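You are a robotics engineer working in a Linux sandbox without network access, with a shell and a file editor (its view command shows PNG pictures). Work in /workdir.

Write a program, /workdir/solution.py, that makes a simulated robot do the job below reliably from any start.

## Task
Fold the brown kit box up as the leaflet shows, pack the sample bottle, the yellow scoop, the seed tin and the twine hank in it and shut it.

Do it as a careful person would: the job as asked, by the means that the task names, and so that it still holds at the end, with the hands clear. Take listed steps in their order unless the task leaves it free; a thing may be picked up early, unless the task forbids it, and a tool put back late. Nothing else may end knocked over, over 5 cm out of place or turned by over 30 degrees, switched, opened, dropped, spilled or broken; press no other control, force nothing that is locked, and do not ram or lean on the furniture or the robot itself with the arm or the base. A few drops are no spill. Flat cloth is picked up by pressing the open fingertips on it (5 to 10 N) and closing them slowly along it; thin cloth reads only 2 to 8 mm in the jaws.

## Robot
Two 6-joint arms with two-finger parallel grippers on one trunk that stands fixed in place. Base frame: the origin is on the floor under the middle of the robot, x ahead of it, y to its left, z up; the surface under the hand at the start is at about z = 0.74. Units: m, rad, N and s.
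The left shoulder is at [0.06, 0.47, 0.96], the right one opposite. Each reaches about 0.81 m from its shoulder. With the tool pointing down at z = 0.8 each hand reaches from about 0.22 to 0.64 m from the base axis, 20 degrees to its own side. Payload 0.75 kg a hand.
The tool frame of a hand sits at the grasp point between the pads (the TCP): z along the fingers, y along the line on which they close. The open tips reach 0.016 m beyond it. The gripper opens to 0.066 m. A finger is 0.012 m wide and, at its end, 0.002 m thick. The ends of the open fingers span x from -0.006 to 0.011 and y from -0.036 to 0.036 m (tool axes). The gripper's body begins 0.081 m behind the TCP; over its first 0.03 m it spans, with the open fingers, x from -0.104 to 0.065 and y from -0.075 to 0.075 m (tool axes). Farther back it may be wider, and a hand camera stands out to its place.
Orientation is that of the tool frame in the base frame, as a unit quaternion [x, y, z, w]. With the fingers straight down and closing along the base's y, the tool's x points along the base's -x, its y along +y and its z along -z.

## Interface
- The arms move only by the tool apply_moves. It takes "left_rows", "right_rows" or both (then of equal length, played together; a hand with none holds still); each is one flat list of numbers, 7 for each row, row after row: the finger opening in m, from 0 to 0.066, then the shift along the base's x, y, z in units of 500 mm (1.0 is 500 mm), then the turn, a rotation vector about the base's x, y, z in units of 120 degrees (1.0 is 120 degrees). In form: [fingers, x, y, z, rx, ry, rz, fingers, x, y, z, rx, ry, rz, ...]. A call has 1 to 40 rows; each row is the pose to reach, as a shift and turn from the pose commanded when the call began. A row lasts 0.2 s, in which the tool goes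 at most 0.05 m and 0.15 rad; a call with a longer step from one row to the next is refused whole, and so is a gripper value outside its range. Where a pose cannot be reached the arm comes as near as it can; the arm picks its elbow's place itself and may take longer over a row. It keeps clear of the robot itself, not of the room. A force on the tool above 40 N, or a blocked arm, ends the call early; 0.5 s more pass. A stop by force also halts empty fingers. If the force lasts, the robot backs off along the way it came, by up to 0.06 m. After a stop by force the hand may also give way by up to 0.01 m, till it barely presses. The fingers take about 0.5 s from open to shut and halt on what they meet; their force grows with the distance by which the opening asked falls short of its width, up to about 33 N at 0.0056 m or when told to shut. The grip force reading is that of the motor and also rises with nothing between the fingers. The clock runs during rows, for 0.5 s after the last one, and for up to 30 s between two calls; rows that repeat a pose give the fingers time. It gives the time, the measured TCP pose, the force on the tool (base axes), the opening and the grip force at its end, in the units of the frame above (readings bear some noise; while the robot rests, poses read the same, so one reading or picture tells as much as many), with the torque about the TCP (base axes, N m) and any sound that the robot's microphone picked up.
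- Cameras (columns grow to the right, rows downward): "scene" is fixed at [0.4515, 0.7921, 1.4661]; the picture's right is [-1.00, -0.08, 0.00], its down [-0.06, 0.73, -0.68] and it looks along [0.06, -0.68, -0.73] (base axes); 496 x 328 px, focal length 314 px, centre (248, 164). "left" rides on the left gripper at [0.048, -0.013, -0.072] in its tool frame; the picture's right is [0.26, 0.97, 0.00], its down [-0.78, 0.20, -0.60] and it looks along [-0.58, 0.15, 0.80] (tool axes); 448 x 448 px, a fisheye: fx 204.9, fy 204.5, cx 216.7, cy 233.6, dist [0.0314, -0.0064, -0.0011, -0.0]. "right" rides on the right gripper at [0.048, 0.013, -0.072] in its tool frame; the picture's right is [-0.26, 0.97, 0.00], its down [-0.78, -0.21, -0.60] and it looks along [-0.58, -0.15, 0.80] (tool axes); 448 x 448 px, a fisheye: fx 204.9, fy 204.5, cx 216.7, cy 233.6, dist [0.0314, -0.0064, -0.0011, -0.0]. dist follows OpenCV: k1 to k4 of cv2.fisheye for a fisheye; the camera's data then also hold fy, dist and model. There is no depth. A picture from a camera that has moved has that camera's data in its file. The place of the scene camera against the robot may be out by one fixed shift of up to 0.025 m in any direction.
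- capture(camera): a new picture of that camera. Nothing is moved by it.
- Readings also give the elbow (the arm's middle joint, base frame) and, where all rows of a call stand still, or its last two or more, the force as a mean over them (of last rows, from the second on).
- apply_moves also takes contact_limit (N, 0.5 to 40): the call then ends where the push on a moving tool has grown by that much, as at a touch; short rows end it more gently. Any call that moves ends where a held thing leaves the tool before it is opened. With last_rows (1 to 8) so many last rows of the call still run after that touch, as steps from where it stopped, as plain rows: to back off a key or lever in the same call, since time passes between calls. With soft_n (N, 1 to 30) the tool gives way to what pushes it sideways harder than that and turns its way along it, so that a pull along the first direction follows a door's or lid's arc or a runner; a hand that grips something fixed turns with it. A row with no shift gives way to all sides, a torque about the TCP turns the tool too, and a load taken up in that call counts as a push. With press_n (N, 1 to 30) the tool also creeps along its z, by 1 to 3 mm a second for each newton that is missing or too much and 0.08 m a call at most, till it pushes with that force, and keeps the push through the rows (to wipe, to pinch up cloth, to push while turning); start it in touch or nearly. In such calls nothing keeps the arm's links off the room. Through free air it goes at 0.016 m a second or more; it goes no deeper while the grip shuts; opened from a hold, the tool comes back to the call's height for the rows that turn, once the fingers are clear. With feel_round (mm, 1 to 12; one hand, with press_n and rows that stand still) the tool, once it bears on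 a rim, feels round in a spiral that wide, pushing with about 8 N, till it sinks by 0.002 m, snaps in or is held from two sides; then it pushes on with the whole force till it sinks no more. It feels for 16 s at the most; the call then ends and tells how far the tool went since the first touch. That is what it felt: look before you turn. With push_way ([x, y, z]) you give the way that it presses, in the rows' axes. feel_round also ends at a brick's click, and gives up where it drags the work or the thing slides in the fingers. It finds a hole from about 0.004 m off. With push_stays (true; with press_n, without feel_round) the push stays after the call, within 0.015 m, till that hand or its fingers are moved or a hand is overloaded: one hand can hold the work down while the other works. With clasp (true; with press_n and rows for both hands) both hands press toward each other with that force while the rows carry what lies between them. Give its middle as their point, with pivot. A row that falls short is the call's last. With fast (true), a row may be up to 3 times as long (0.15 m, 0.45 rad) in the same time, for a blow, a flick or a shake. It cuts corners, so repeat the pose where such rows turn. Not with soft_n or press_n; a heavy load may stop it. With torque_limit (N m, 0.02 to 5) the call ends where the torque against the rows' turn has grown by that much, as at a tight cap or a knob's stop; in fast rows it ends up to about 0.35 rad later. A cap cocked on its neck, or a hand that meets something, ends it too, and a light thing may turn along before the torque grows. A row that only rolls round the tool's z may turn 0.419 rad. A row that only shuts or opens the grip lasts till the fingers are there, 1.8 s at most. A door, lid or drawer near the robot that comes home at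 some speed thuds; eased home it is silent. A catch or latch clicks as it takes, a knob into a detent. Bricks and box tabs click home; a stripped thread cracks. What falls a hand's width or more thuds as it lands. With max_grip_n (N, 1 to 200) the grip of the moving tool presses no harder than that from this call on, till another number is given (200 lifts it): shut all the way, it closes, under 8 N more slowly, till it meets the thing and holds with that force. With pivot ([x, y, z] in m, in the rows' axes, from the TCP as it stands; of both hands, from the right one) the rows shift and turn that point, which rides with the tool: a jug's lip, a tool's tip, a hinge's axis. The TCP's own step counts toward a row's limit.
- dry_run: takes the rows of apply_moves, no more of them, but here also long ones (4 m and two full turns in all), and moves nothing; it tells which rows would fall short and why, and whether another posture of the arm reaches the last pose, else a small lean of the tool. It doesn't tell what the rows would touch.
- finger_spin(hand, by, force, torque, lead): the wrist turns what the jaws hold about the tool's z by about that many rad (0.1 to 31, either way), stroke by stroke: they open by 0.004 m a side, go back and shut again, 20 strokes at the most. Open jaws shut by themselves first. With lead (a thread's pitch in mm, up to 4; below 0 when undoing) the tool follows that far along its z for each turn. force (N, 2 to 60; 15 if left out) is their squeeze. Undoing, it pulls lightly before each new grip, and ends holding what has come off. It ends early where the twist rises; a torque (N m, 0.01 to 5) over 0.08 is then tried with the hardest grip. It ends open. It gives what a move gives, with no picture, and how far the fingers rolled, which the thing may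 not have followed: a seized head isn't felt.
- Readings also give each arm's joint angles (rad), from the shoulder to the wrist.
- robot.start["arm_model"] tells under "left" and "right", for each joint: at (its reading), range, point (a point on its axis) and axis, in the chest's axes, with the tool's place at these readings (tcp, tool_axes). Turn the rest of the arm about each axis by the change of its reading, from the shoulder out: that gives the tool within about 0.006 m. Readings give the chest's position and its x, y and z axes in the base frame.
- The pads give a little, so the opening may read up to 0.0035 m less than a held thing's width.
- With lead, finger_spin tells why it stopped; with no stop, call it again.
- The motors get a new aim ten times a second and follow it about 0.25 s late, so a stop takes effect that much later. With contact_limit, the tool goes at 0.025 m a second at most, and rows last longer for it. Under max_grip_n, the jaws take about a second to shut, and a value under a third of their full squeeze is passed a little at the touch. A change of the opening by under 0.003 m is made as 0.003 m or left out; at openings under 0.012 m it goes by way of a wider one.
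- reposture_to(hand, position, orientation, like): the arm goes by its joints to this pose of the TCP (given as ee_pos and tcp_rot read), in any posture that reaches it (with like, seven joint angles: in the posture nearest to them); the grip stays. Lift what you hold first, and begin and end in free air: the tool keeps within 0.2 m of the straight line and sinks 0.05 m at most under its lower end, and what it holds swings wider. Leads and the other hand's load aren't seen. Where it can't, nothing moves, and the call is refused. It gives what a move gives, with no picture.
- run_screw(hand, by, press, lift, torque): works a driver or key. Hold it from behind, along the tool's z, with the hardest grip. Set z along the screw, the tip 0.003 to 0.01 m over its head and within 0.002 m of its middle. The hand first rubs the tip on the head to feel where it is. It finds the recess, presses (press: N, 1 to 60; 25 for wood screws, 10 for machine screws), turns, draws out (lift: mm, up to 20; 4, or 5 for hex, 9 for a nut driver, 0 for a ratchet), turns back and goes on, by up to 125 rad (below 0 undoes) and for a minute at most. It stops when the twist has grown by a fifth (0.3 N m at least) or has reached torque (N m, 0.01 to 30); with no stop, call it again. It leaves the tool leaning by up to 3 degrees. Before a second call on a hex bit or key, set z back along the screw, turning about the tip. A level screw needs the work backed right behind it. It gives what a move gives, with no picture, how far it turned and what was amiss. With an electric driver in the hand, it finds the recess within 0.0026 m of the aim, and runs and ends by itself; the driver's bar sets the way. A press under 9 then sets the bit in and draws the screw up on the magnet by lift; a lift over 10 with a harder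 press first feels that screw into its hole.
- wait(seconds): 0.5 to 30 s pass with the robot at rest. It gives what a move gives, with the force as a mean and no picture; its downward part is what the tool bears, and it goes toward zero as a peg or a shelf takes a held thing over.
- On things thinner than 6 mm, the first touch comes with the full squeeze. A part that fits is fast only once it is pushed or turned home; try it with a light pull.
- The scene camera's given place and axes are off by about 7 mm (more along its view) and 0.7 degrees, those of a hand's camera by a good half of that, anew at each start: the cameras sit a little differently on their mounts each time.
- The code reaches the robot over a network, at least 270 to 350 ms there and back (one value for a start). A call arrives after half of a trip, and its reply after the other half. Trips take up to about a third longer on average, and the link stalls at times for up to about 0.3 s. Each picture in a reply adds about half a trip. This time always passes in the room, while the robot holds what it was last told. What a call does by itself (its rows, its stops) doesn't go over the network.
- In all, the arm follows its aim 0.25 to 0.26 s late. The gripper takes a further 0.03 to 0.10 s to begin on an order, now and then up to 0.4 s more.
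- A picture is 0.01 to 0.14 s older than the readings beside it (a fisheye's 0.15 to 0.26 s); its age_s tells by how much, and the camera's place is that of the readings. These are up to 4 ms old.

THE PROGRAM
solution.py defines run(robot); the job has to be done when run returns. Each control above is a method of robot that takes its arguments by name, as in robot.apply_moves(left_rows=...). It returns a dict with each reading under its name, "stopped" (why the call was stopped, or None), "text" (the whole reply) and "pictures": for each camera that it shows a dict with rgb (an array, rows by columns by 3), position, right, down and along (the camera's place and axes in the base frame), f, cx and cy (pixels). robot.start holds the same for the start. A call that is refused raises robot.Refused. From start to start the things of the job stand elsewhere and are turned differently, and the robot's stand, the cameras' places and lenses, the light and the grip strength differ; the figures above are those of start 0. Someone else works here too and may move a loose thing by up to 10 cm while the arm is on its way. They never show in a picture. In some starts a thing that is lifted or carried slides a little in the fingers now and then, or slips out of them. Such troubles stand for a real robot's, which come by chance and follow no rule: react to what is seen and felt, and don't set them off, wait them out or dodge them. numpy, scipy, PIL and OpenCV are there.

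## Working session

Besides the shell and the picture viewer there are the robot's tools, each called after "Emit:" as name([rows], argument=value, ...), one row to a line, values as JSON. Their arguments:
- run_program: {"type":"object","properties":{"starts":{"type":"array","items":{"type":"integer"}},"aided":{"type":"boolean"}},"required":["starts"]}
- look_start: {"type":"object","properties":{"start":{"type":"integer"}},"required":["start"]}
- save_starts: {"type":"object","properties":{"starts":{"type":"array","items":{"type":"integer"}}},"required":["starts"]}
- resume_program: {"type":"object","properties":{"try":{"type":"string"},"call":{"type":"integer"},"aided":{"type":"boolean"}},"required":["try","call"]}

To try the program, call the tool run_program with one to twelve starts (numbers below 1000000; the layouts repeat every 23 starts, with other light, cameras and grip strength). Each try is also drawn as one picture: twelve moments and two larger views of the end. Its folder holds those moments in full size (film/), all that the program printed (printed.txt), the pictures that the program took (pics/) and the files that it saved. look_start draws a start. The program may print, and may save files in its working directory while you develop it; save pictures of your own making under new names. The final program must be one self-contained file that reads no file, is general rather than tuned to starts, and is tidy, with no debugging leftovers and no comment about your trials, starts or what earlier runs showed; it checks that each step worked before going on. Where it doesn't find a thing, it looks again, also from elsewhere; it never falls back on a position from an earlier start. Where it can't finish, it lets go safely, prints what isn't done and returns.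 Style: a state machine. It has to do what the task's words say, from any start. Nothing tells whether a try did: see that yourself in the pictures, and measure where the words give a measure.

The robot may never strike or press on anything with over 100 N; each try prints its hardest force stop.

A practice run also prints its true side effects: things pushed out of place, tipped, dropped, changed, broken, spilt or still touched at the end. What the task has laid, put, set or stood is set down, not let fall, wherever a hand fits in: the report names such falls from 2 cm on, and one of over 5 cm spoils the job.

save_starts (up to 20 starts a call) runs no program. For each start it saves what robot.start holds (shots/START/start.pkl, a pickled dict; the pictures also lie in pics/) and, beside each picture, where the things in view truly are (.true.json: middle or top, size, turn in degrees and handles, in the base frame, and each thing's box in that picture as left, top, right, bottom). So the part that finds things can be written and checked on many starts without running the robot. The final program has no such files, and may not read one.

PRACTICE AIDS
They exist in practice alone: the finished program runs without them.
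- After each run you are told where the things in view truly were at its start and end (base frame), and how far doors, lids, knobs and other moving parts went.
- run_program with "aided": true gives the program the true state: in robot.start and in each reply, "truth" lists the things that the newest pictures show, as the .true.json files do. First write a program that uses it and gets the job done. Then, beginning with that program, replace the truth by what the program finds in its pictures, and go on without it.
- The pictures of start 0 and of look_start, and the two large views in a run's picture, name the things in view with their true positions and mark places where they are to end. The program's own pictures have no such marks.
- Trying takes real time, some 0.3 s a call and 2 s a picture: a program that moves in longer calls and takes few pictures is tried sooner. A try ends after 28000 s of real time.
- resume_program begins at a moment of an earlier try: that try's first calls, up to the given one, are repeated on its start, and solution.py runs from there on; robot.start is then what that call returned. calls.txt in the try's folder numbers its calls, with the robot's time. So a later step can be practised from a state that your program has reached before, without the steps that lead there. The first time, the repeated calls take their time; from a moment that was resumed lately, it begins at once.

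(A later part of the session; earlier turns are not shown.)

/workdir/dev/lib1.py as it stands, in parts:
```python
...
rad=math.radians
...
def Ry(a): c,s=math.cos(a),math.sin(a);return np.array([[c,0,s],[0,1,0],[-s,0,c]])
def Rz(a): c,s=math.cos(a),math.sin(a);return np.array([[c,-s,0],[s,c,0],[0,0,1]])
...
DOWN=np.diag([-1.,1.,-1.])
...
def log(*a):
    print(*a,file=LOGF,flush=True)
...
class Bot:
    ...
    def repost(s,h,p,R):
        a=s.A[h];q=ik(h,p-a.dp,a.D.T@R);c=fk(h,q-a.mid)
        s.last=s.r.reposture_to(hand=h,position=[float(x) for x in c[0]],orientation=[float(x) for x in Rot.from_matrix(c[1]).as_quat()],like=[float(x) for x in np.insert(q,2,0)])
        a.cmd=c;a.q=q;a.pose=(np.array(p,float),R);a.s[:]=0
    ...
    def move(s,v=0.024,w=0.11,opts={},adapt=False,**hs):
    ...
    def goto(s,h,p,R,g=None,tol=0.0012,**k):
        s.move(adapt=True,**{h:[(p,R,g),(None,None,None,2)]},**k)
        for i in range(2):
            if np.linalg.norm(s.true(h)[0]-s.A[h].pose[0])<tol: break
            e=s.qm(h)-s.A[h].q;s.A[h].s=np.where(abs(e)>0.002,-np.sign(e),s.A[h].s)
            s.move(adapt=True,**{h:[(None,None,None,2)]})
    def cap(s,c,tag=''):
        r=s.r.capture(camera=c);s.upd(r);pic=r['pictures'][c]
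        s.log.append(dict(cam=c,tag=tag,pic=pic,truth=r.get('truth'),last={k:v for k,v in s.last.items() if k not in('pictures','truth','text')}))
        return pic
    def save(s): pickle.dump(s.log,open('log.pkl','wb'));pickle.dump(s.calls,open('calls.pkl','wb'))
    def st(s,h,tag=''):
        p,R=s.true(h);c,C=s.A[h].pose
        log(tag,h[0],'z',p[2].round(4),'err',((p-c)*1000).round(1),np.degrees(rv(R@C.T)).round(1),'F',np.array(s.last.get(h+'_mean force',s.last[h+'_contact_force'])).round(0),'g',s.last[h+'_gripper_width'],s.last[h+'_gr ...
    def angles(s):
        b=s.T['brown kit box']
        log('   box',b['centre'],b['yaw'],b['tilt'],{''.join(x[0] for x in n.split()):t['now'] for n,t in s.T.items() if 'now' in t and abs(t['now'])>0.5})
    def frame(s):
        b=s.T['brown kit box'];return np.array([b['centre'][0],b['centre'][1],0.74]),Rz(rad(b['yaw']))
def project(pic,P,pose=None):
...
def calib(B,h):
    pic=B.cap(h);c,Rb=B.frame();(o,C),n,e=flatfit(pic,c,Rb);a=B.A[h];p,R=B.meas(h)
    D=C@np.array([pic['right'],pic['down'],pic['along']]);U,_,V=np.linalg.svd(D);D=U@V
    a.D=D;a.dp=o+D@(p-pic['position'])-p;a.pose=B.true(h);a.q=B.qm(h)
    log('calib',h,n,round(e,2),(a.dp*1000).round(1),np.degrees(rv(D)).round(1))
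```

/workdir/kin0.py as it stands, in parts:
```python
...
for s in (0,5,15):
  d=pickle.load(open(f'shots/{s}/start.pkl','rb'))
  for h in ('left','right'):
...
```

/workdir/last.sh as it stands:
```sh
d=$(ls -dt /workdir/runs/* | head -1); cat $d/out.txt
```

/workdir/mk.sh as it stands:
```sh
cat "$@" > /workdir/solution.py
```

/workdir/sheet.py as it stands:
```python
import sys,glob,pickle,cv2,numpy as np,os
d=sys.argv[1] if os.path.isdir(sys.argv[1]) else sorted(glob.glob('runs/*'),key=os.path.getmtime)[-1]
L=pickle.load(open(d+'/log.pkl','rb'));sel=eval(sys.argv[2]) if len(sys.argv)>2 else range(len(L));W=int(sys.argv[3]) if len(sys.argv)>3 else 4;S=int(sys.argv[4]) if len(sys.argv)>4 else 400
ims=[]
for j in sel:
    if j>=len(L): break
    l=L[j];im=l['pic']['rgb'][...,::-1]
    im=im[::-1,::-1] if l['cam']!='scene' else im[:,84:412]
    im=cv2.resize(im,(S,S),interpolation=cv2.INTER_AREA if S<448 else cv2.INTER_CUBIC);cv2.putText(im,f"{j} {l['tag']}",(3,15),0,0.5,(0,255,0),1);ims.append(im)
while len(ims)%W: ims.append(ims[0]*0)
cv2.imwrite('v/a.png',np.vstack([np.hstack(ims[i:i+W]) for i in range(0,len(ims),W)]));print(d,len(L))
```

```bash
cd /workdir; sh last.sh; python3 sheet.py - "[3,4,5,6,7,8,9,10,16,18,20,24]" 4 400
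```

```text
calib left 172 0.14 [-3.6 -5.1 -1.2] [-0.5 -2.2  1. ]
calib left 139 0.11 [-3.3 -3.8  0.6] [-0.5 -1.8  0.8]
 l z 0.7677 err [-0.  -1.   0.2] [ 0.1 -0.1 -0.2] F [-8. 11.  3.] g 0.0659 0.1
 l z 0.7576 err [ 1.6 -2.3  3.1] [-0.3 -0.6  0. ] F [-2.  4.  8.] g 0.0659 0.0
0.06 l z 0.7575 err [ 3.4 -1.6  3.2] [-0.6 -0.8 -0. ] F [ 9. -9.  3.] g 0.0626 5.2
   box [0.432, 0.146, 0.741] 20.0 0 {}
0.054 l z 0.7576 err [ 3.4 -1.5  3.4] [-0.3 -0.8 -0.2] F [ 9. -9. -4.] g 0.0546 1.1
   box [0.433, 0.147, 0.741] 20.0 0 {'ls': 0.6}
(0.051, -1) l z 0.7597 err [ 0.8 -2.4  3.2] [-0.3 -0.4  0. ] F [-8.  8.  7.] g 0.0525 1.4
   box [0.433, 0.147, 0.741] 20.0 0 {'ls': 4.3}
(0.048, -5) l z 0.7616 err [-0.9 -3.3  3.5] [-0.3 -0.8 -0.1] F [-10.   8.   7.] g 0.05 3.5
   box [0.434, 0.148, 0.741] 20.0 0 {'ls': 7.9}
(0.045, -9) l z 0.7632 err [-0.6 -2.8  3.8] [-0.5 -0.3 -0. ] F [-10.   8.   8.] g 0.0451 0.0
   box [0.435, 0.149, 0.741] 20.0 0 {}
(0.039, -15) l z 0.7648 err [-0.6 -3.6  4.3] [-0.3 -0.6  0. ] F [-11.   9.   9.] g 0.0378 0.1
   box [0.435, 0.149, 0.741] 20.0 0 {}
(0.03, -15) l z 0.7639 err [-0.9 -3.2  4.5] [-0.3 -0.  -0.2] F [-13.   8.  10.] g 0.029 0.1
   box [0.435, 0.149, 0.741] 20.0 0 {}
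(0.021, -15) l z 0.7629 err [-2.2 -2.9  4.7] [-0.1 -0.1 -0.3] F [-13.  10.  10.] g 0.0202 0.0
   box [0.434, 0.149, 0.741] 19.0 0 {}
(0.012, -15) l z 0.7619 err [-0.8 -3.   4.8] [-0.3 -0.3  0.2] F [-13.   9.  10.] g 0.0137 0.0
   box [0.436, 0.15, 0.741] 20.0 0 {}
(0.04, -15) l z 0.7651 err [-0.5 -3.   4.4] [-0.5 -0.3  0.3] F [ 11. -13.  -2.] g 0.0401 0.1
   box [0.445, 0.153, 0.741] 20.0 0 {}
   box [0.444, 0.154, 0.742] 20.0 0 {}
calib left 125 0.15 [ 0.2 -0.6 -2.4] [-0.2 -1.6  0.6]
calib left 92 0.19 [-1.3 -1.9  0.2] [ 0.6 -1.9  0.8]
 l z 0.7665 err [ 0.1  0.6 -0.3] [-0.1  0.2 -0.3] F [-6.  2.  3.] g 0.0659 0.2
 l z 0.7582 err [ 4.4 -1.6  7.4] [-0.5 -0.6 -0.2] F [-21.  11.   9.] g 0.0659 0.0
0.06 l z 0.7581 err [ 2.1 -3.   7.3] [-0.6 -0.5 -0.3] F [-9.  4.  9.] g 0.0607 2.6
   box [0.449, 0.152, 0.741] 20.0 0 {}
0.054 l z 0.7582 err [ 0.5 -3.6  7.5] [-0.3 -0.5 -0. ] F [-23.  11.   9.] g 0.0552 2.5
   box [0.448, 0.152, 0.741] 20.0 0 {}
(0.051, -1) l z 0.7591 err [ 2.2 -2.4  5.7] [-0.5 -0.6 -0.1] F [ 23. -12.  -2.] g 0.0502 0.0
   box [0.448, 0.152, 0.741] 20.0 0 {}
(0.048, -5) l z 0.7606 err [ 2.4 -1.6  5.6] [-0.5 -0.6  0. ] F [ 18. -11.  -2.] g 0.0468 0.1
   box [0.448, 0.152, 0.741] 20.0 0 {}
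(0.045, -9) l z 0.7614 err [ 2.6 -0.8  5.1] [-0.1 -0.6 -0.2] F [ 19. -11.  -2.] g 0.0439 0.0
   box [0.448, 0.153, 0.741] 20.0 0 {}
(0.039, -15) l z 0.7626 err [ 3.2 -0.   5.1] [-0.2 -0.5 -0.1] F [ 18. -10.  -3.] g 0.0401 0.2
   box [0.448, 0.152, 0.741] 20.0 0 {}
(0.03, -15) l z 0.7614 err [3.4 0.3 5.1] [-0.2 -0.7 -0. ] F [ 18. -10.  -4.] g 0.0294 0.1
   box [0.448, 0.152, 0.741] 20.0 0 {}
(0.021, -15) l z 0.76 err [2.6 0.3 4.8] [-0.3 -0.8 -0.3] F [ 18. -10.  -4.] g 0.0208 0.0
   box [0.447, 0.152, 0.741] 20.0 0 {}
(0.012, -15) l z 0.7591 err [ 1.9 -1.   5.1] [-0.2 -0.7 -0.3] F [ 16. -11.  -4.] g 0.012 0.1
   box [0.446, 0.153, 0.741] 20.0 0 {}
(0.04, -15) l z 0.7659 err [ 2.7 -2.8  8.3] [-0.3 -0.9  0.1] F [-8.  5. -3.] g 0.0401 0.1
   box [0.44, 0.151, 0.742] 20.0 0 {}
   box [0.44, 0.151, 0.742] 20.0 0 {}
   box [0.44, 0.151, 0.742] 20.0 0 {}
runs/009_start6 27
```

View /workdir/v/a.png

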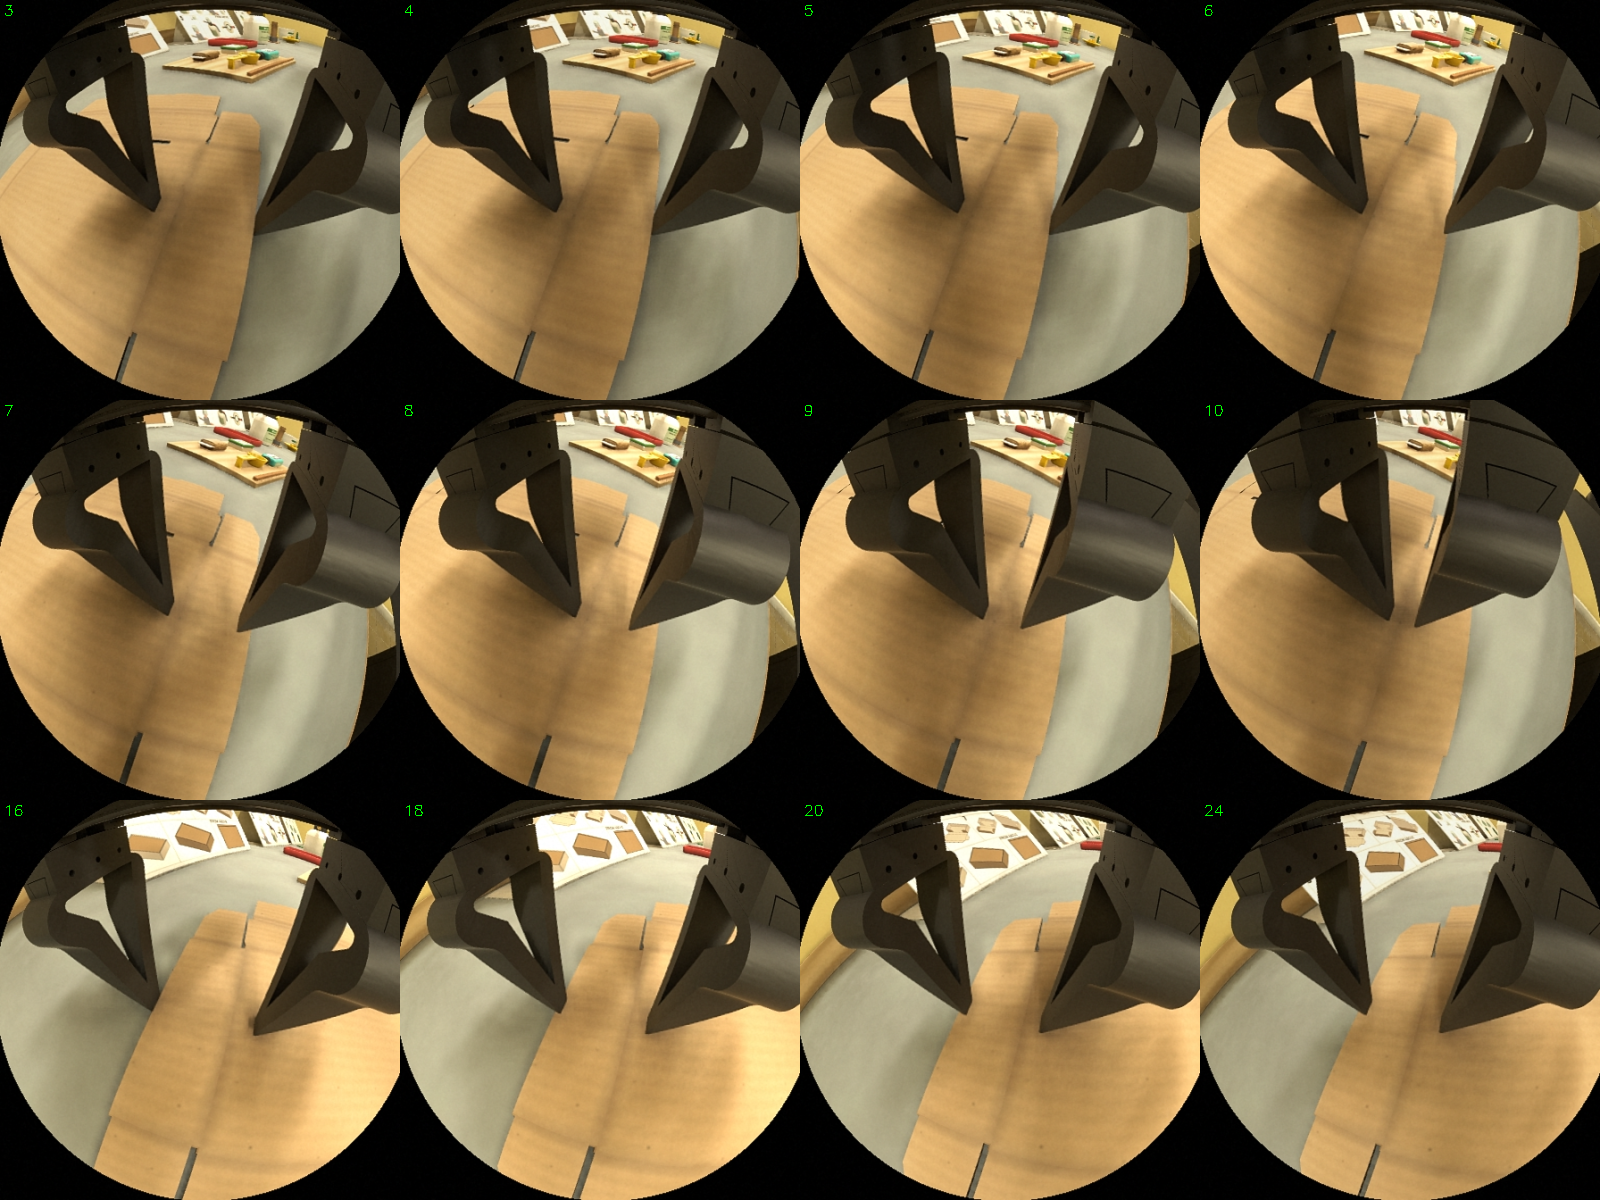

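```bash
cd /workdir
cat > dev/e3.py <<'E'
def run(robot):
    B=Bot(robot);c,Rb=B.frame();h='left'
    B.repost('right',np.array([0.35,-0.25,0.95]),DOWN);B.repost(h,np.array([0.38,0.15,0.95]),DOWN)
    for sg,t0,zp,F in ((-1,3.5,-3,5),(1,3.5,-5,8)):
        c,Rb=B.frame()
        R0=Rb@Rz(rad(-90))@DOWN
        def pose(x,g,tilt,z,outer=False,gc=None):
            R=Rb@Ry(rad(tilt*sg))@Rb.T@R0
            tip=c+Rb@np.array([sg*x,0,z])/1000
            return tip-R@np.array([0.002,(sg if outer else -sg)*g/2,0.016]),R,g if gc is None else gc
        B.goto(h,*pose(148,0.066,t0,25,1));calib(B,h)
        B.goto(h,*pose(148,0.066,t0,10,1));B.st(h)
        B.move(v=0.003,left=[pose(148,0.066,t0,-1,1),pose(144,0.066,t0,-1,1),(None,None,None,2)]);B.st(h)
        B.move(v=0.003,w=0.01,left=[pose(79,0.066,2,zp),(None,None,None,2)]);B.st(h)
        B.move(opts=dict(max_grip_n=F),left=[pose(80,0.064,2,zp,gc=0.057)+(3,),(None,None,None,3)]);B.st(h);B.cap(h);B.angles()
        a=B.last['left_gripper_width']*1000-43.5
        for th in (6,12,20,30,40,50):
            ex,ez=a+43.5*math.cos(rad(th)),43.5*math.sin(rad(th));g=math.hypot(ex,ez)/1000
            B.move(w=0.03,left=[pose(101.5-a,g,2-math.degrees(math.atan2(ez,ex)),zp,gc=g-0.006)+(3,),(None,None,None,2)]);B.st(h,(th,round(g,4)));B.cap(h);B.angles()
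        B.move(left=[(None,None,0.066,2),(B.A[h].pose[0]+[0,0,0.06],None)]);B.cap(h);B.angles()
    robot.wait(seconds=10);B.cap('scene');B.angles()
    B.save()
E
sh mk.sh dev/lib1.py dev/e3.py
```

```text
(no output)
```

Emit:
run_program(starts=[6], aided=true)

```text
start 6: the program ran to its end; ended at 91 s after 53 calls; force stops 0; side effects: none; picture: runs/010_start6/film.png
truly, at the start (base frame, m): brown kit box middle [0.433, 0.147, 0.741], turned 20.0 degrees; sample bottle middle [0.425, -0.279, 0.759], turned 86.0 degrees; brown kit box inside top [0.432, 0.148, 0.743], turned 20.0 degrees; yellow scoop middle [0.432, -0.173, 0.759], turned 86.0 degrees; seed tin middle [0.51, -0.293, 0.759], turned 86.0 degrees; twine hank middle [0.517, -0.183, 0.759], turned 86.0 degrees; goods board middle [0.473, -0.235, 0.748], turned 86.0 degrees; brown kit box left side middle [0.317, 0.105, 0.741], turned to 0.0 degrees (shut 90.0, open 0.0); brown kit box left front ear middle [0.347, 0.02, 0.741], turned to -0.0 degrees (shut 90.0, open 0.0); brown kit box front wall middle [0.462, 0.063, 0.741], turned to -0.0 degrees (shut 90.0, open 0.0); brown kit box left back ear middle [0.288, 0.188, 0.741], turned to 0.0 degrees (shut 90.0, open 0.0); brown kit box wall top middle [0.471, 0.04, 0.741], turned to -0.0 degrees (shut 90.0, open 0.0); brown kit box inner wall middle [0.479, 0.017, 0.741], turned to -0.0 degrees (shut 90.0, open 0.0); brown kit box back wall middle [0.403, 0.23, 0.741], turned to -0.0 degrees (shut 90.0, open 0.0); brown kit box left lid wing middle [0.268, 0.273, 0.741], turned to 0.0 degrees (shut 90.0, open 0.0); brown kit box lid middle [0.375, 0.308, 0.741], turned to -0.0 degrees (shut 90.0, open 0.0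)
truly, at the end (base frame, m): brown kit box middle [0.428, 0.144, 0.742], turned 18.0 degrees; sample bottle middle [0.425, -0.279, 0.759], turned 86.0 degrees; brown kit box inside top [0.427, 0.145, 0.743], turned 18.0 degrees; yellow scoop middle [0.432, -0.173, 0.759], turned 86.0 degrees; seed tin middle [0.51, -0.293, 0.759], turned 86.0 degrees; twine hank middle [0.517, -0.183, 0.759], turned 86.0 degrees; brown kit box right side middle [0.545, 0.182, 0.742], turned to 1.2 degrees (shut 90.0, open 0.0); brown kit box right front ear middle [0.573, 0.096, 0.742], turned to 0.0 degrees (shut 90.0, open 0.0); brown kit box right back ear middle [0.517, 0.265, 0.742], turned to 0.0 degrees (shut 90.0, open 0.0); brown kit box front wall middle [0.456, 0.06, 0.742], turned to 0.0 degrees (shut 90.0, open 0.0); brown kit box back wall middle [0.4, 0.228, 0.742], turned to 0.0 degrees (shut 90.0, open 0.0); brown kit box wall top middle [0.463, 0.036, 0.742], turned to 0.0 degrees (shut 90.0, open 0.0); brown kit box inner wall middle [0.471, 0.013, 0.742], turned to 0.0 degrees (shut 90.0, open 0.0); brown kit box right lid wing middle [0.481, 0.344, 0.742], turned to 0.0 degrees (shut 90.0, open 0.0); brown kit box lid middle [0.374, 0.306, 0.742], turned to -0.0 degrees (shut 90.0, open 0.0); goods board middle [0.473, -0.235, 0.748], turned 86.0 degrees
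truly, parts that move: brown kit box left side turns from 90 (shut) to 0 (open) degrees: 0 at the start, 0 to 5.7 on the way, 0 at the end; brown kit box left front ear turns from 90 (shut) to 0 (open) degrees: -0 at the start, -0 to -0 on the way, 0 at the end; brown kit box front wall turns from 90 (shut) to 0 (open) degrees: -0 at the start, -0 to -0 on the way, 0 at the end; brown kit box left back ear turns from 90 (shut) to 0 (open) degrees: 0 at the start, 0 to 0 on the way, 0 at the end; brown kit box wall top turns from 90 (shut) to 0 (open) degrees: -0 at the start, -0 to -0 on the way, 0 at the end; brown kit box inner wall turns from 90 (shut) to 0 (open) degrees: -0 at the start, -0 to -0 on the way, 0 at the end; brown kit box back wall turns from 90 (shut) to 0 (open) degrees: -0 at the start, -0 to -0 on the way, 0 at the end; brown kit box left lid wing turns from 90 (shut) to 0 (open) degrees: 0 at the start, 0 to 0 on the way, 0 at the end
```

```bash
cd /workdir; sh last.sh
```

```text
calib left 139 0.15 [-3.7 -4.3  0.9] [-0.6 -1.7  0.8]
 l z 0.7677 err [-0.2  0.6 -0.3] [ 0.2 -0.1 -0.1] F [-7. 12.  4.] g 0.0659 0.1
 l z 0.7578 err [-4.2 -1.7  0.8] [-0.1  0.3 -0.3] F [-9.  7.  7.] g 0.0659 0.1
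 l z 0.7582 err [-1.2 -3.1  6.4] [-0.4 -0.3  0.3] F [-11.  11.  15.] g 0.0655 0.0
 l z 0.7583 err [-0.  -3.   6.5] [-0.5 -0.5  0.2] F [-5.  5. 15.] g 0.0628 6.1
   box [0.435, 0.145, 0.741] 20.0 0 {}
(6, 0.0627) l z 0.7607 err [ 1.3 -3.2  6.6] [-0.6 -0.7  0.2] F [-9. 11. 12.] g 0.0626 5.6
   box [0.435, 0.145, 0.741] 20.0 0 {'ls': 5.7}
(12, 0.0625) l z 0.7633 err [ 2.1 -3.6  7. ] [-0.6 -0.6  0.2] F [-10.  11.  14.] g 0.0594 0.0
   box [0.434, 0.145, 0.741] 20.0 0 {}
(20, 0.062) l z 0.7661 err [ 2.6 -3.9  7.1] [-0.8 -0.5  0.2] F [-4.  4. 11.] g 0.0571 0.2
   box [0.434, 0.145, 0.741] 20.0 0 {}
(30, 0.061) l z 0.769 err [ 3.  -4.1  7. ] [-0.8 -0.8  0.2] F [-8.  8. 12.] g 0.0538 0.1
   box [0.434, 0.145, 0.741] 20.0 0 {}
(40, 0.0596) l z 0.7723 err [ 2.6 -4.8  7.9] [-1.2 -1.2  0.3] F [-8.  7. 12.] g 0.0536 0.0
   box [0.434, 0.145, 0.741] 20.0 0 {}
(50, 0.0578) l z 0.775 err [ 2.7 -5.5  8.8] [-1.3 -0.9  0.2] F [-8.  5. 13.] g 0.0527 0.0
   box [0.434, 0.145, 0.741] 20.0 0 {}
   box [0.434, 0.148, 0.742] 20.0 0 {}
calib left 89 0.11 [-1.7 -0.1 -0.1] [ 0.5 -2.   1.3]
 l z 0.7674 err [ 0.2 -0.5 -0.6] [ 0.1 -0.1  0.2] F [18. -9. -5.] g 0.0655 0.1
 l z 0.758 err [1.9 1.2 1. ] [ 0.2 -0.2  0. ] F [ 25. -13.  -5.] g 0.0657 1.1
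 l z 0.7575 err [ 3.5 -0.1  7.6] [-0.2 -0.5  0.2] F [ 19. -10.   1.] g 0.0659 0.7
 l z 0.758 err [ 3.5 -0.6  8.1] [-0.2 -0.6 -0. ] F [12. -6. -2.] g 0.0569 0.5
   box [0.434, 0.147, 0.742] 19.0 0 {}
(6, 0.0568) l z 0.7593 err [ 2.2 -2.3  7. ] [-0.3 -0.4  0. ] F [ 19. -11.  -0.] g 0.0512 1.2
   box [0.434, 0.146, 0.741] 19.0 0 {'rs': 1.2}
(12, 0.0567) l z 0.7609 err [ 2.7 -2.1  6.4] [-0.4 -0.6 -0.2] F [14. -9. -1.] g 0.0508 0.1
   box [0.435, 0.146, 0.741] 19.0 0 {'rs': 1.2}
(20, 0.0563) l z 0.7631 err [ 3.1 -1.   6. ] [-0.3 -0.5 -0.1] F [ 16. -10.  -1.] g 0.0508 0.0
   box [0.435, 0.146, 0.741] 19.0 0 {'rs': 1.2}
(30, 0.0555) l z 0.7655 err [3.7 0.4 5.6] [-0.5 -0.5  0. ] F [ 17. -10.  -3.] g 0.0504 0.0
   box [0.435, 0.146, 0.741] 19.0 0 {'rs': 1.2}
(40, 0.0545) l z 0.7672 err [3.9 0.4 5. ] [-0.1 -0.6 -0.1] F [ 14. -10.  -4.] g 0.047 0.0
   box [0.435, 0.146, 0.741] 19.0 0 {'rs': 1.2}
(50, 0.0531) l z 0.7695 err [ 3.4 -0.8  5.7] [-0.2 -0.5  0.1] F [12. -9. -5.] g 0.047 0.1
   box [0.433, 0.144, 0.741] 18.0 0 {'rs': 1.2}
   box [0.428, 0.144, 0.742] 18.0 0 {'rs': 1.2}
   box [0.428, 0.144, 0.742] 18.0 0 {'rs': 1.2}
```

```bash
cd /workdir; cat > t.py <<'E'
exec(open('dev/lib1.py').read())
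out=[]
xs=np.arange(0.95,0.05,-0.003);ys=np.arange(0.85,-0.55,-0.003)
Y,X=np.meshgrid(ys,xs);P=np.stack([X,Y,X*0+0.742],-1)
for s in (0,1,3,5,6,7,9,10,13,14,15,17,18,20,21,22):
    d=pickle.load(open(f'shots/{s}/start.pkl','rb'));im=np.zeros(P.shape,np.uint8)
    for c in ('right','left','scene'):
        pic=d['pictures'][c];uv=project(pic,P).astype(np.float32);a=cv2.remap(np.ascontiguousarray(pic['rgb']),uv[...,0],uv[...,1],cv2.INTER_LINEAR)
        m=a.astype(int).sum(2)>210;im[m]=a[m]
    im=im[...,::-1].copy()
    px=lambda x,y:(int((0.85-y)/0.003),int((0.95-x)/0.003))
    for x in (0.2,0.4,0.6): cv2.line(im,px(x,0.85),px(x,-0.55),(255,255,0),1)
    for y in (0,0.4): cv2.line(im,px(0.05,y),px(0.95,y),(255,255,0),1)
    cv2.circle(im,px(0.06,-0.47),int(0.72/0.003),(0,0,255),1);cv2.circle(im,px(0.06,0.47),int(0.59/0.003),(255,0,0),1)
    cv2.putText(im,str(s),(3,18),0,0.7,(0,255,0),2);out.append(im)
cv2.imwrite('v/a.png',np.vstack([np.hstack(out[i:i+4]) for i in range(0,16,4)]))
E
python3 t.py
```

```text
(no output)
```

View /workdir/v/a.png

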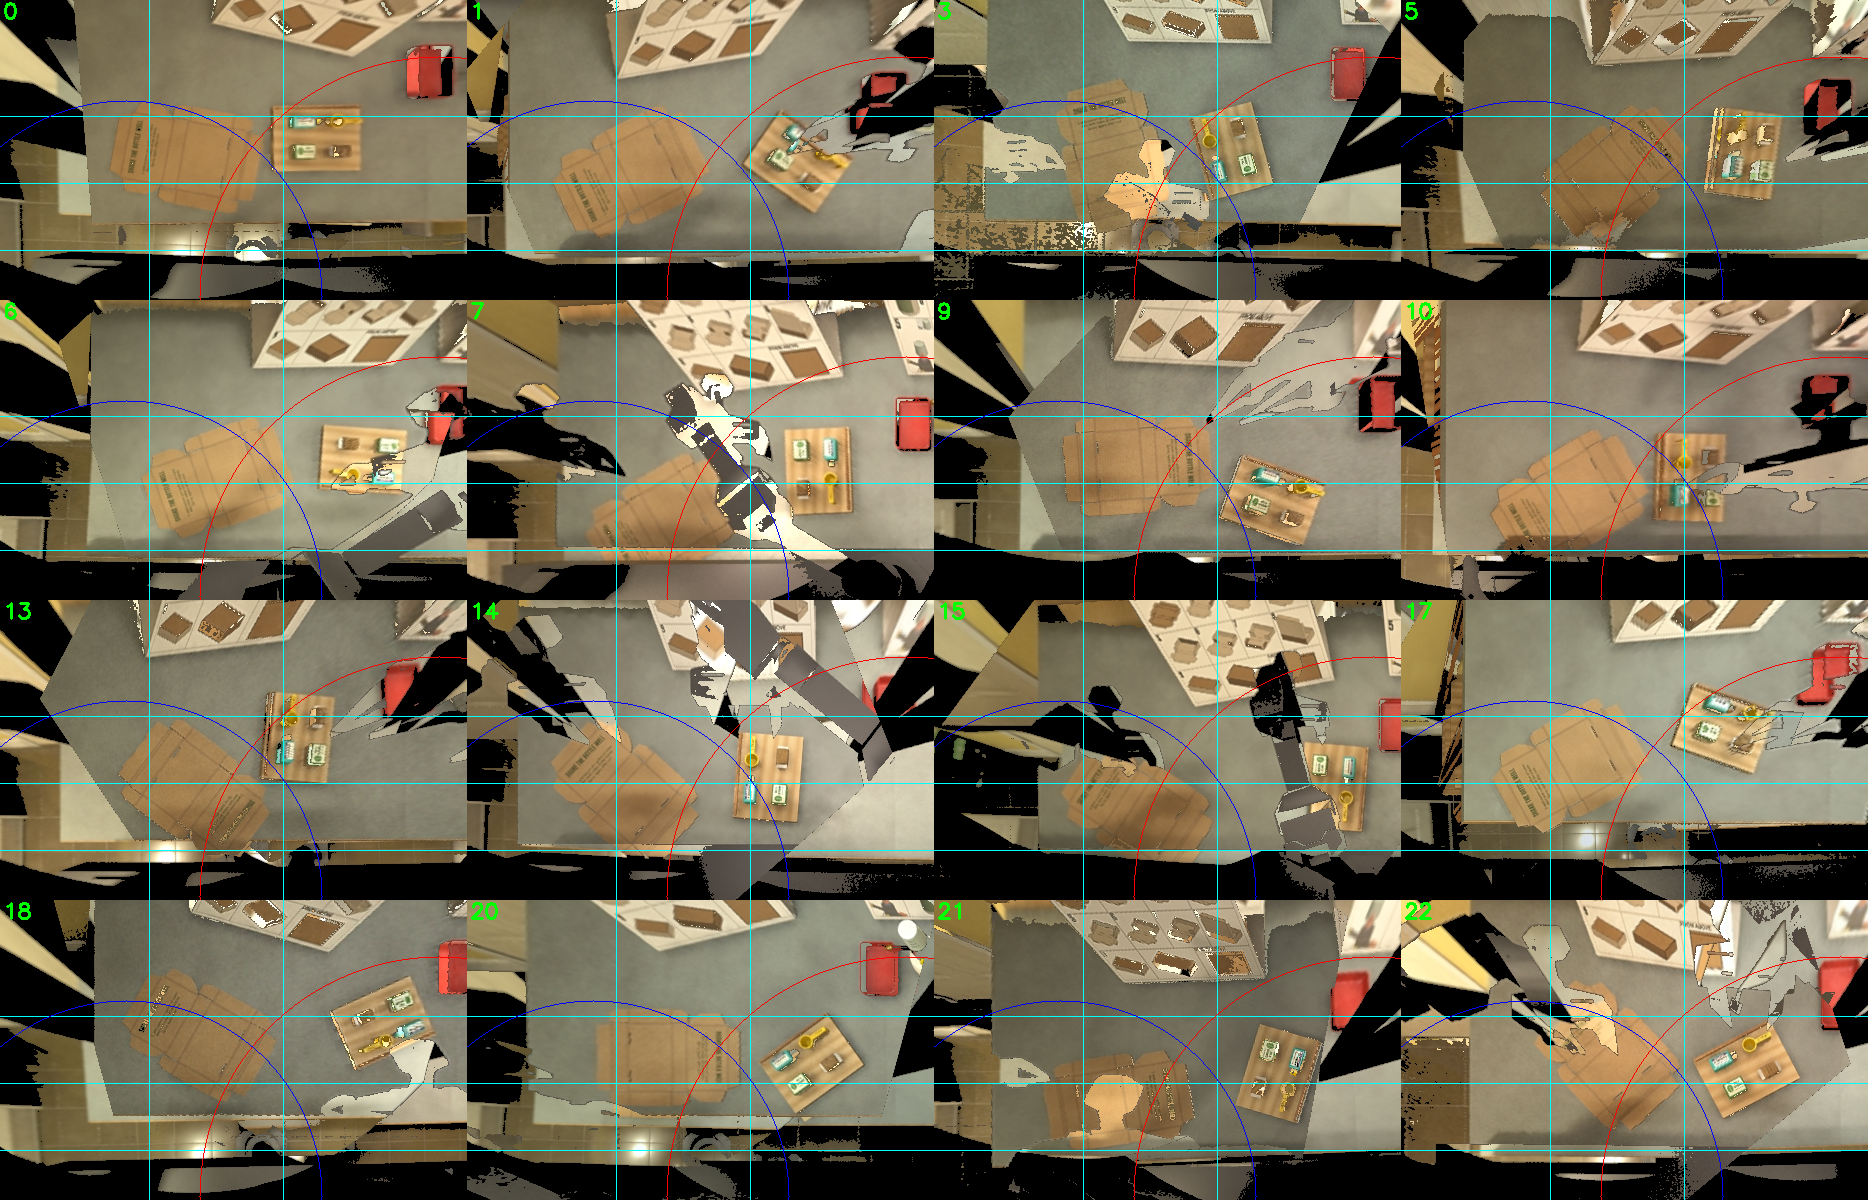

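```bash
cd /workdir
cat > dev/e4.py <<'E'
def run(robot):
    B=Bot(robot);c,Rb=B.frame();h='left'
    B.repost('right',np.array([0.35,-0.25,0.95]),DOWN);B.repost(h,np.array([0.42,0.2,0.95]),DOWN)
    R0=Rb@Rz(rad(-90))@DOWN
    B.goto(h,c+[0,0,0.045],R0);calib(B,h);B.goto(h,c+[0,0,0.03],R0)
    R1=Rz(rad(-90))@DOWN;c1=np.array([0.29+0.145-0.035,0.25,0.74])
    B.move(v=0.006,w=0.03,left=[(c+[0,0,0.015],R0),(c1+[0,0,0.015],R1),(None,None,None,2)]);B.st(h)
    B.move(left=[(c1+[0,0,0.06],R1)]);B.cap(h);B.angles()
    sg=-1
    def pose(x,g,tilt,z,outer=False,gc=None):
        R=Rb@Ry(rad(tilt*sg))@Rb.T@R0
        tip=c+Rb@np.array([sg*x,0,z])/1000
        return tip-R@np.array([0.002,(sg if outer else -sg)*g/2,0.016]),R,g if gc is None else gc
    c,Rb=B.frame();R0=Rb@Rz(rad(-90))@DOWN
    B.goto(h,*pose(90,0.066,20,35));calib(B,h)
    B.goto(h,*pose(90,0.066,20,10))
    B.move(v=0.003,left=[pose(90,0.066,20,-2),(None,None,None,2)]);B.st(h);B.cap(h)
    B.move(left=[pose(90,0.045,20,-2)+(5,),(None,None,None,2)]);B.st(h);B.cap(h);B.angles()
    for t in (5,0,-5,-10,-20,-30):
        B.move(w=0.04,left=[pose(90,0.045,t,-2),(None,None,None,2)]);B.st(h,t);B.cap(h);B.angles()
        if t in (-5,-10,-20,-30): B.move(w=0.06,left=[pose(90,0.045,5,-2),(None,None,None,2)]);B.cap(h);B.angles()
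    for g,t in ((0.03,-15),(0.02,-15),(0.01,-15),(0.01,-30),(0.0,-40)):
        B.move(w=0.06,left=[pose(93,g,t,-2)+(5,),(None,None,None,2)]);B.st(h,(g,t));B.cap(h);B.angles()
        B.move(w=0.06,left=[pose(93,0.04,0,-2)+(5,),(None,None,None,2)]);B.cap(h);B.angles()
    B.move(left=[(B.A[h].pose[0]+[0,0,0.08],None)]);B.cap(h);B.angles()
    robot.wait(seconds=20);B.cap(h);B.angles()
    B.save()
E
sh mk.sh dev/lib1.py dev/e4.py
```

```text
(no output)
```

Emit:
run_program(starts=[0], aided=true)

```text
start 0: the program ran to its end; ended at 120 s after 66 calls; force stops 1, the hardest at 40 N; side effects: none; picture: runs/011_start0/film.png
truly, at the start (base frame, m): brown kit box middle [0.47, 0.252, 0.741], turned -11.0 degrees; sample bottle middle [0.573, -0.021, 0.759], turned -90.0 degrees; brown kit box inside top [0.47, 0.254, 0.743], turned -11.0 degrees; yellow scoop middle [0.574, -0.127, 0.759], turned -90.0 degrees; seed tin middle [0.488, -0.013, 0.759], turned -90.0 degrees; twine hank middle [0.489, -0.123, 0.759], turned -90.0 degrees; brown kit box left front ear middle [0.332, 0.187, 0.741], turned to -0.0 degrees (shut 90.0, open 0.0); brown kit box left side middle [0.349, 0.276, 0.741], turned to 0.0 degrees (shut 90.0, open 0.0); brown kit box wall top middle [0.448, 0.141, 0.741], turned to -0.0 degrees (shut 90.0, open 0.0); brown kit box inner wall middle [0.444, 0.117, 0.741], turned to -0.0 degrees (shut 90.0, open 0.0); brown kit box front wall middle [0.453, 0.166, 0.741], turned to -0.0 degrees (shut 90.0, open 0.0); goods board middle [0.528, -0.068, 0.748], turned -90.0 degrees; brown kit box left back ear middle [0.366, 0.362, 0.741], turned to 0.0 degrees (shut 90.0, open 0.0); brown kit box back wall middle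 [0.487, 0.339, 0.741], turned to -0.0 degrees (shut 90.0, open 0.0); brown kit box right front ear middle [0.574, 0.14, 0.741], turned to -0.0 degrees (shut 90.0, open 0.0); brown kit box right side middle [0.591, 0.229, 0.741], turned to 0.0 degrees (shut 90.0, open 0.0)
truly, at the end (base frame, m): brown kit box middle [0.44, 0.23, 0.745], turned -12.0 degrees; sample bottle middle [0.573, -0.021, 0.759], turned -90.0 degrees; brown kit box inside top [0.441, 0.231, 0.746], turned -12.0 degrees; yellow scoop middle [0.574, -0.128, 0.759], turned -90.0 degrees; seed tin middle [0.488, -0.013, 0.759], turned -90.0 degrees; twine hank middle [0.489, -0.123, 0.759], turned -90.0 degrees; brown kit box left side middle [0.32, 0.255, 0.748], turned to 10.7 degrees (shut 90.0, open 0.0); brown kit box left front ear middle [0.302, 0.166, 0.751], turned to 0.2 degrees (shut 90.0, open 0.0); brown kit box left back ear middle [0.338, 0.34, 0.746], turned to 0.2 degrees (shut 90.0, open 0.0); brown kit box front wall middle [0.422, 0.143, 0.748], turned to 0.8 degrees (shut 90.0, open 0.0); brown kit box back wall middle [0.458, 0.316, 0.742], turned to 0.9 degrees (shut 90.0, open 0.0); brown kit box left lid wing middle [0.365, 0.423, 0.742], turned to 1.1 degrees (shut 90.0, open 0.0); brown kit box wall top middle [0.417, 0.119, 0.749], turned to 0.0 degrees (shut 90.0, open 0.0); brown kit box inner wall middle [0.412, 0.095, 0.75], turned to 0.0 degrees (shut 90.0, open 0.0); brown kit box lid middle [0.475, 0.397, 0.742], turned to 0.8 degrees (shut 90.0, open 0.0); brown kit box right side middle [0.561, 0.204, 0.745], turned to 0.2 degrees (shut 90.0, open 0.0)
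truly, parts that move: brown kit box left front ear turns from 90 (shut) to 0 (open) degrees: -0 at the start, -0 to 0.2 on the way, 0.2 at the end; brown kit box left side turns from 90 (shut) to 0 (open) degrees: 0 at the start, 0 to 45.1 on the way, 10.7 at the end; brown kit box wall top turns from 90 (shut) to 0 (open) degrees: -0 at the start, -0 to -0 on the way, 0 at the end; brown kit box inner wall turns from 90 (shut) to 0 (open) degrees: -0 at the start, -0 to -0 on the way, 0 at the end; brown kit box front wall turns from 90 (shut) to 0 (open) degrees: -0 at the start, -0 to 0.8 on the way, 0.8 at the end; brown kit box left back ear turns from 90 (shut) to 0 (open) degrees: 0 at the start, 0 to 0.2 on the way, 0.2 at the end; brown kit box back wall turns from 90 (shut) to 0 (open) degrees: -0 at the start, -0 to 0.9 on the way, 0.9 at the end; brown kit box right front ear turns from 90 (shut) to 0 (open) degrees: -0 at the start, -0 to -0 on the way, -0 at the end
```

```bash
cd /workdir; sh last.sh | cut -c1-150;  python3 sheet.py - "[3,4,7,11,13,17,19,21,23,24,25,26]" 4 340
```

```text
calib left 120 0.15 [0.8 1.2 4.4] [-1.   1.8  3.8]
 l z 0.7637 err [ 4.9 -1.2  8.7] [-0.6 -1.1  0.1] F [13. -6. -0.] g 0.0656 0.2
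   box [0.416, 0.243, 0.742] -12.0 0 {}
calib left 142 0.17 [5.6 6.4 2.9] [-0.1  0.2  5.2]
 l z 0.7473 err [ 4.7 -2.1  5.5] [-0.7 -0.9  0.8] F [-9. 11. 18.] g 0.066 0.1
 l z 0.7506 err [-4.2 -1.2  5.3] [-0.7 -0.1  0.9] F [-24.  11.  15.] g 0.0528 24.2
   box [0.415, 0.24, 0.741] -12.0 0 {}
5 l z 0.7597 err [ 4.6 -0.1  7.7] [-0.1 -1.   0.7] F [-15.  14.  26.] g 0.0502 16.6
   box [0.417, 0.237, 0.741] -13.0 0 {'ls': 21.7}
0 l z 0.7617 err [5.8 0.5 7.7] [ 0.2 -1.1  1. ] F [-12.  14.  26.] g 0.0496 14.1
   box [0.417, 0.237, 0.741] -13.0 0 {'ls': 28.4}
-5 l z 0.7632 err [6.5 1.2 7.3] [ 0.1 -1.5  1.1] F [-10.  11.  22.] g 0.0488 10.5
   box [0.417, 0.236, 0.741] -13.0 0 {'ls': 35.1}
   box [0.421, 0.235, 0.742] -12.0 0 {'ls': 15.7}
-10 l z 0.7647 err [5.3 0.9 7. ] [ 0.1 -1.   0.5] F [-11.  11.  22.] g 0.0452 0.0
   box [0.421, 0.235, 0.741] -12.0 0 {'ls': 30.1}
   box [0.421, 0.235, 0.742] -12.0 0 {'ls': 13.9}
-20 l z 0.7666 err [5.7 1.2 5.9] [ 0.5 -1.   0.6] F [-9.  8. 19.] g 0.0442 0.0
   box [0.422, 0.235, 0.741] -12.0 0 {'ls': 40.9}
   box [0.422, 0.235, 0.742] -12.0 0 {'ls': 16.2}
-30 l z 0.7686 err [5.6 1.6 5.5] [ 0.9 -1.1  0.7] F [-7.  7. 17.] g 0.0456 0.0
   box [0.422, 0.235, 0.741] -12.0 0 {'ls': 45.1}
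   box [0.422, 0.235, 0.742] -12.0 0 {'ls': 3.9}
(0.03, -15) l z 0.7659 err [ 2.8 -0.5  8.6] [ 0.3 -1.   0.2] F [-13.   9.  25.] g 0.0376 25.9
   box [0.428, 0.232, 0.741] -12.0 0 {'ls': 26.6}
   box [0.426, 0.233, 0.741] -12.0 0 {'ls': 17.9}
  ! stopped in row 6 (left hand): the force on the tool passed its limit at 40 N (the readings are from after the stop); the commanded pose is now the
STOP stopped in row 6 (left hand): the force on the tool passed its limit at 40 N (the readings are from after the stop); the commanded pose is now th
(0.02, -15) l z 0.7671 err [0. 0. 0.] [0. 0. 0.] F [ 6. -4.  1.] g 0.0342 0.1
   box [0.435, 0.231, 0.742] -11.0 0 {'ls': 19.3}
   box [0.437, 0.23, 0.742] -11.0 0 {'ls': 9.9}
(0.01, -15) l z 0.761 err [-0.4 -0.5  6.2] [ 0.1 -0.3  0.4] F [-14.   8.  14.] g 0.0086 0.0
   box [0.436, 0.231, 0.747] -11.0 3 {'ls': 3.1, 'bw': 0.9, 'llw': 0.6}
   box [0.443, 0.23, 0.743] -11.0 1 {'ls': 3.3, 'fw': 0.6, 'llw': 0.8}
(0.01, -30) l z 0.7594 err [1.3 1.  5. ] [ 0.4 -0.3  0.3] F [-13.   7.  12.] g 0.0096 0.0
   box [0.438, 0.229, 0.746] -12.0 3 {'ls': 2.8, 'fw': 0.6, 'bw': 0.6, 'llw': 0.8}
   box [0.443, 0.229, 0.746] -11.0 3 {'ls': 3.3, 'fw': 0.7, 'llw': 0.9}
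(0.0, -40) l z 0.7541 err [-0.2  1.5  3.8] [ 0.6 -0.2  0.5] F [-15.   8.  11.] g 0.0 25.3
   box [0.437, 0.23, 0.747] -12.0 3 {'ls': 3.3, 'fw': 0.8, 'bw': 0.7, 'llw': 1.1}
   box [0.441, 0.229, 0.746] -12.0 3 {'ls': 3.3, 'fw': 0.8, 'llw': 1.1}
   box [0.44, 0.23, 0.745] -12.0 2 {'ls': 10.7, 'fw': 0.8, 'bw': 0.9, 'l': 0.8, 'llw': 1.1}
   box [0.44, 0.23, 0.745] -12.0 2 {'ls': 10.7, 'fw': 0.8, 'bw': 0.9, 'l': 0.8, 'llw': 1.1}
runs/011_start0 27
```

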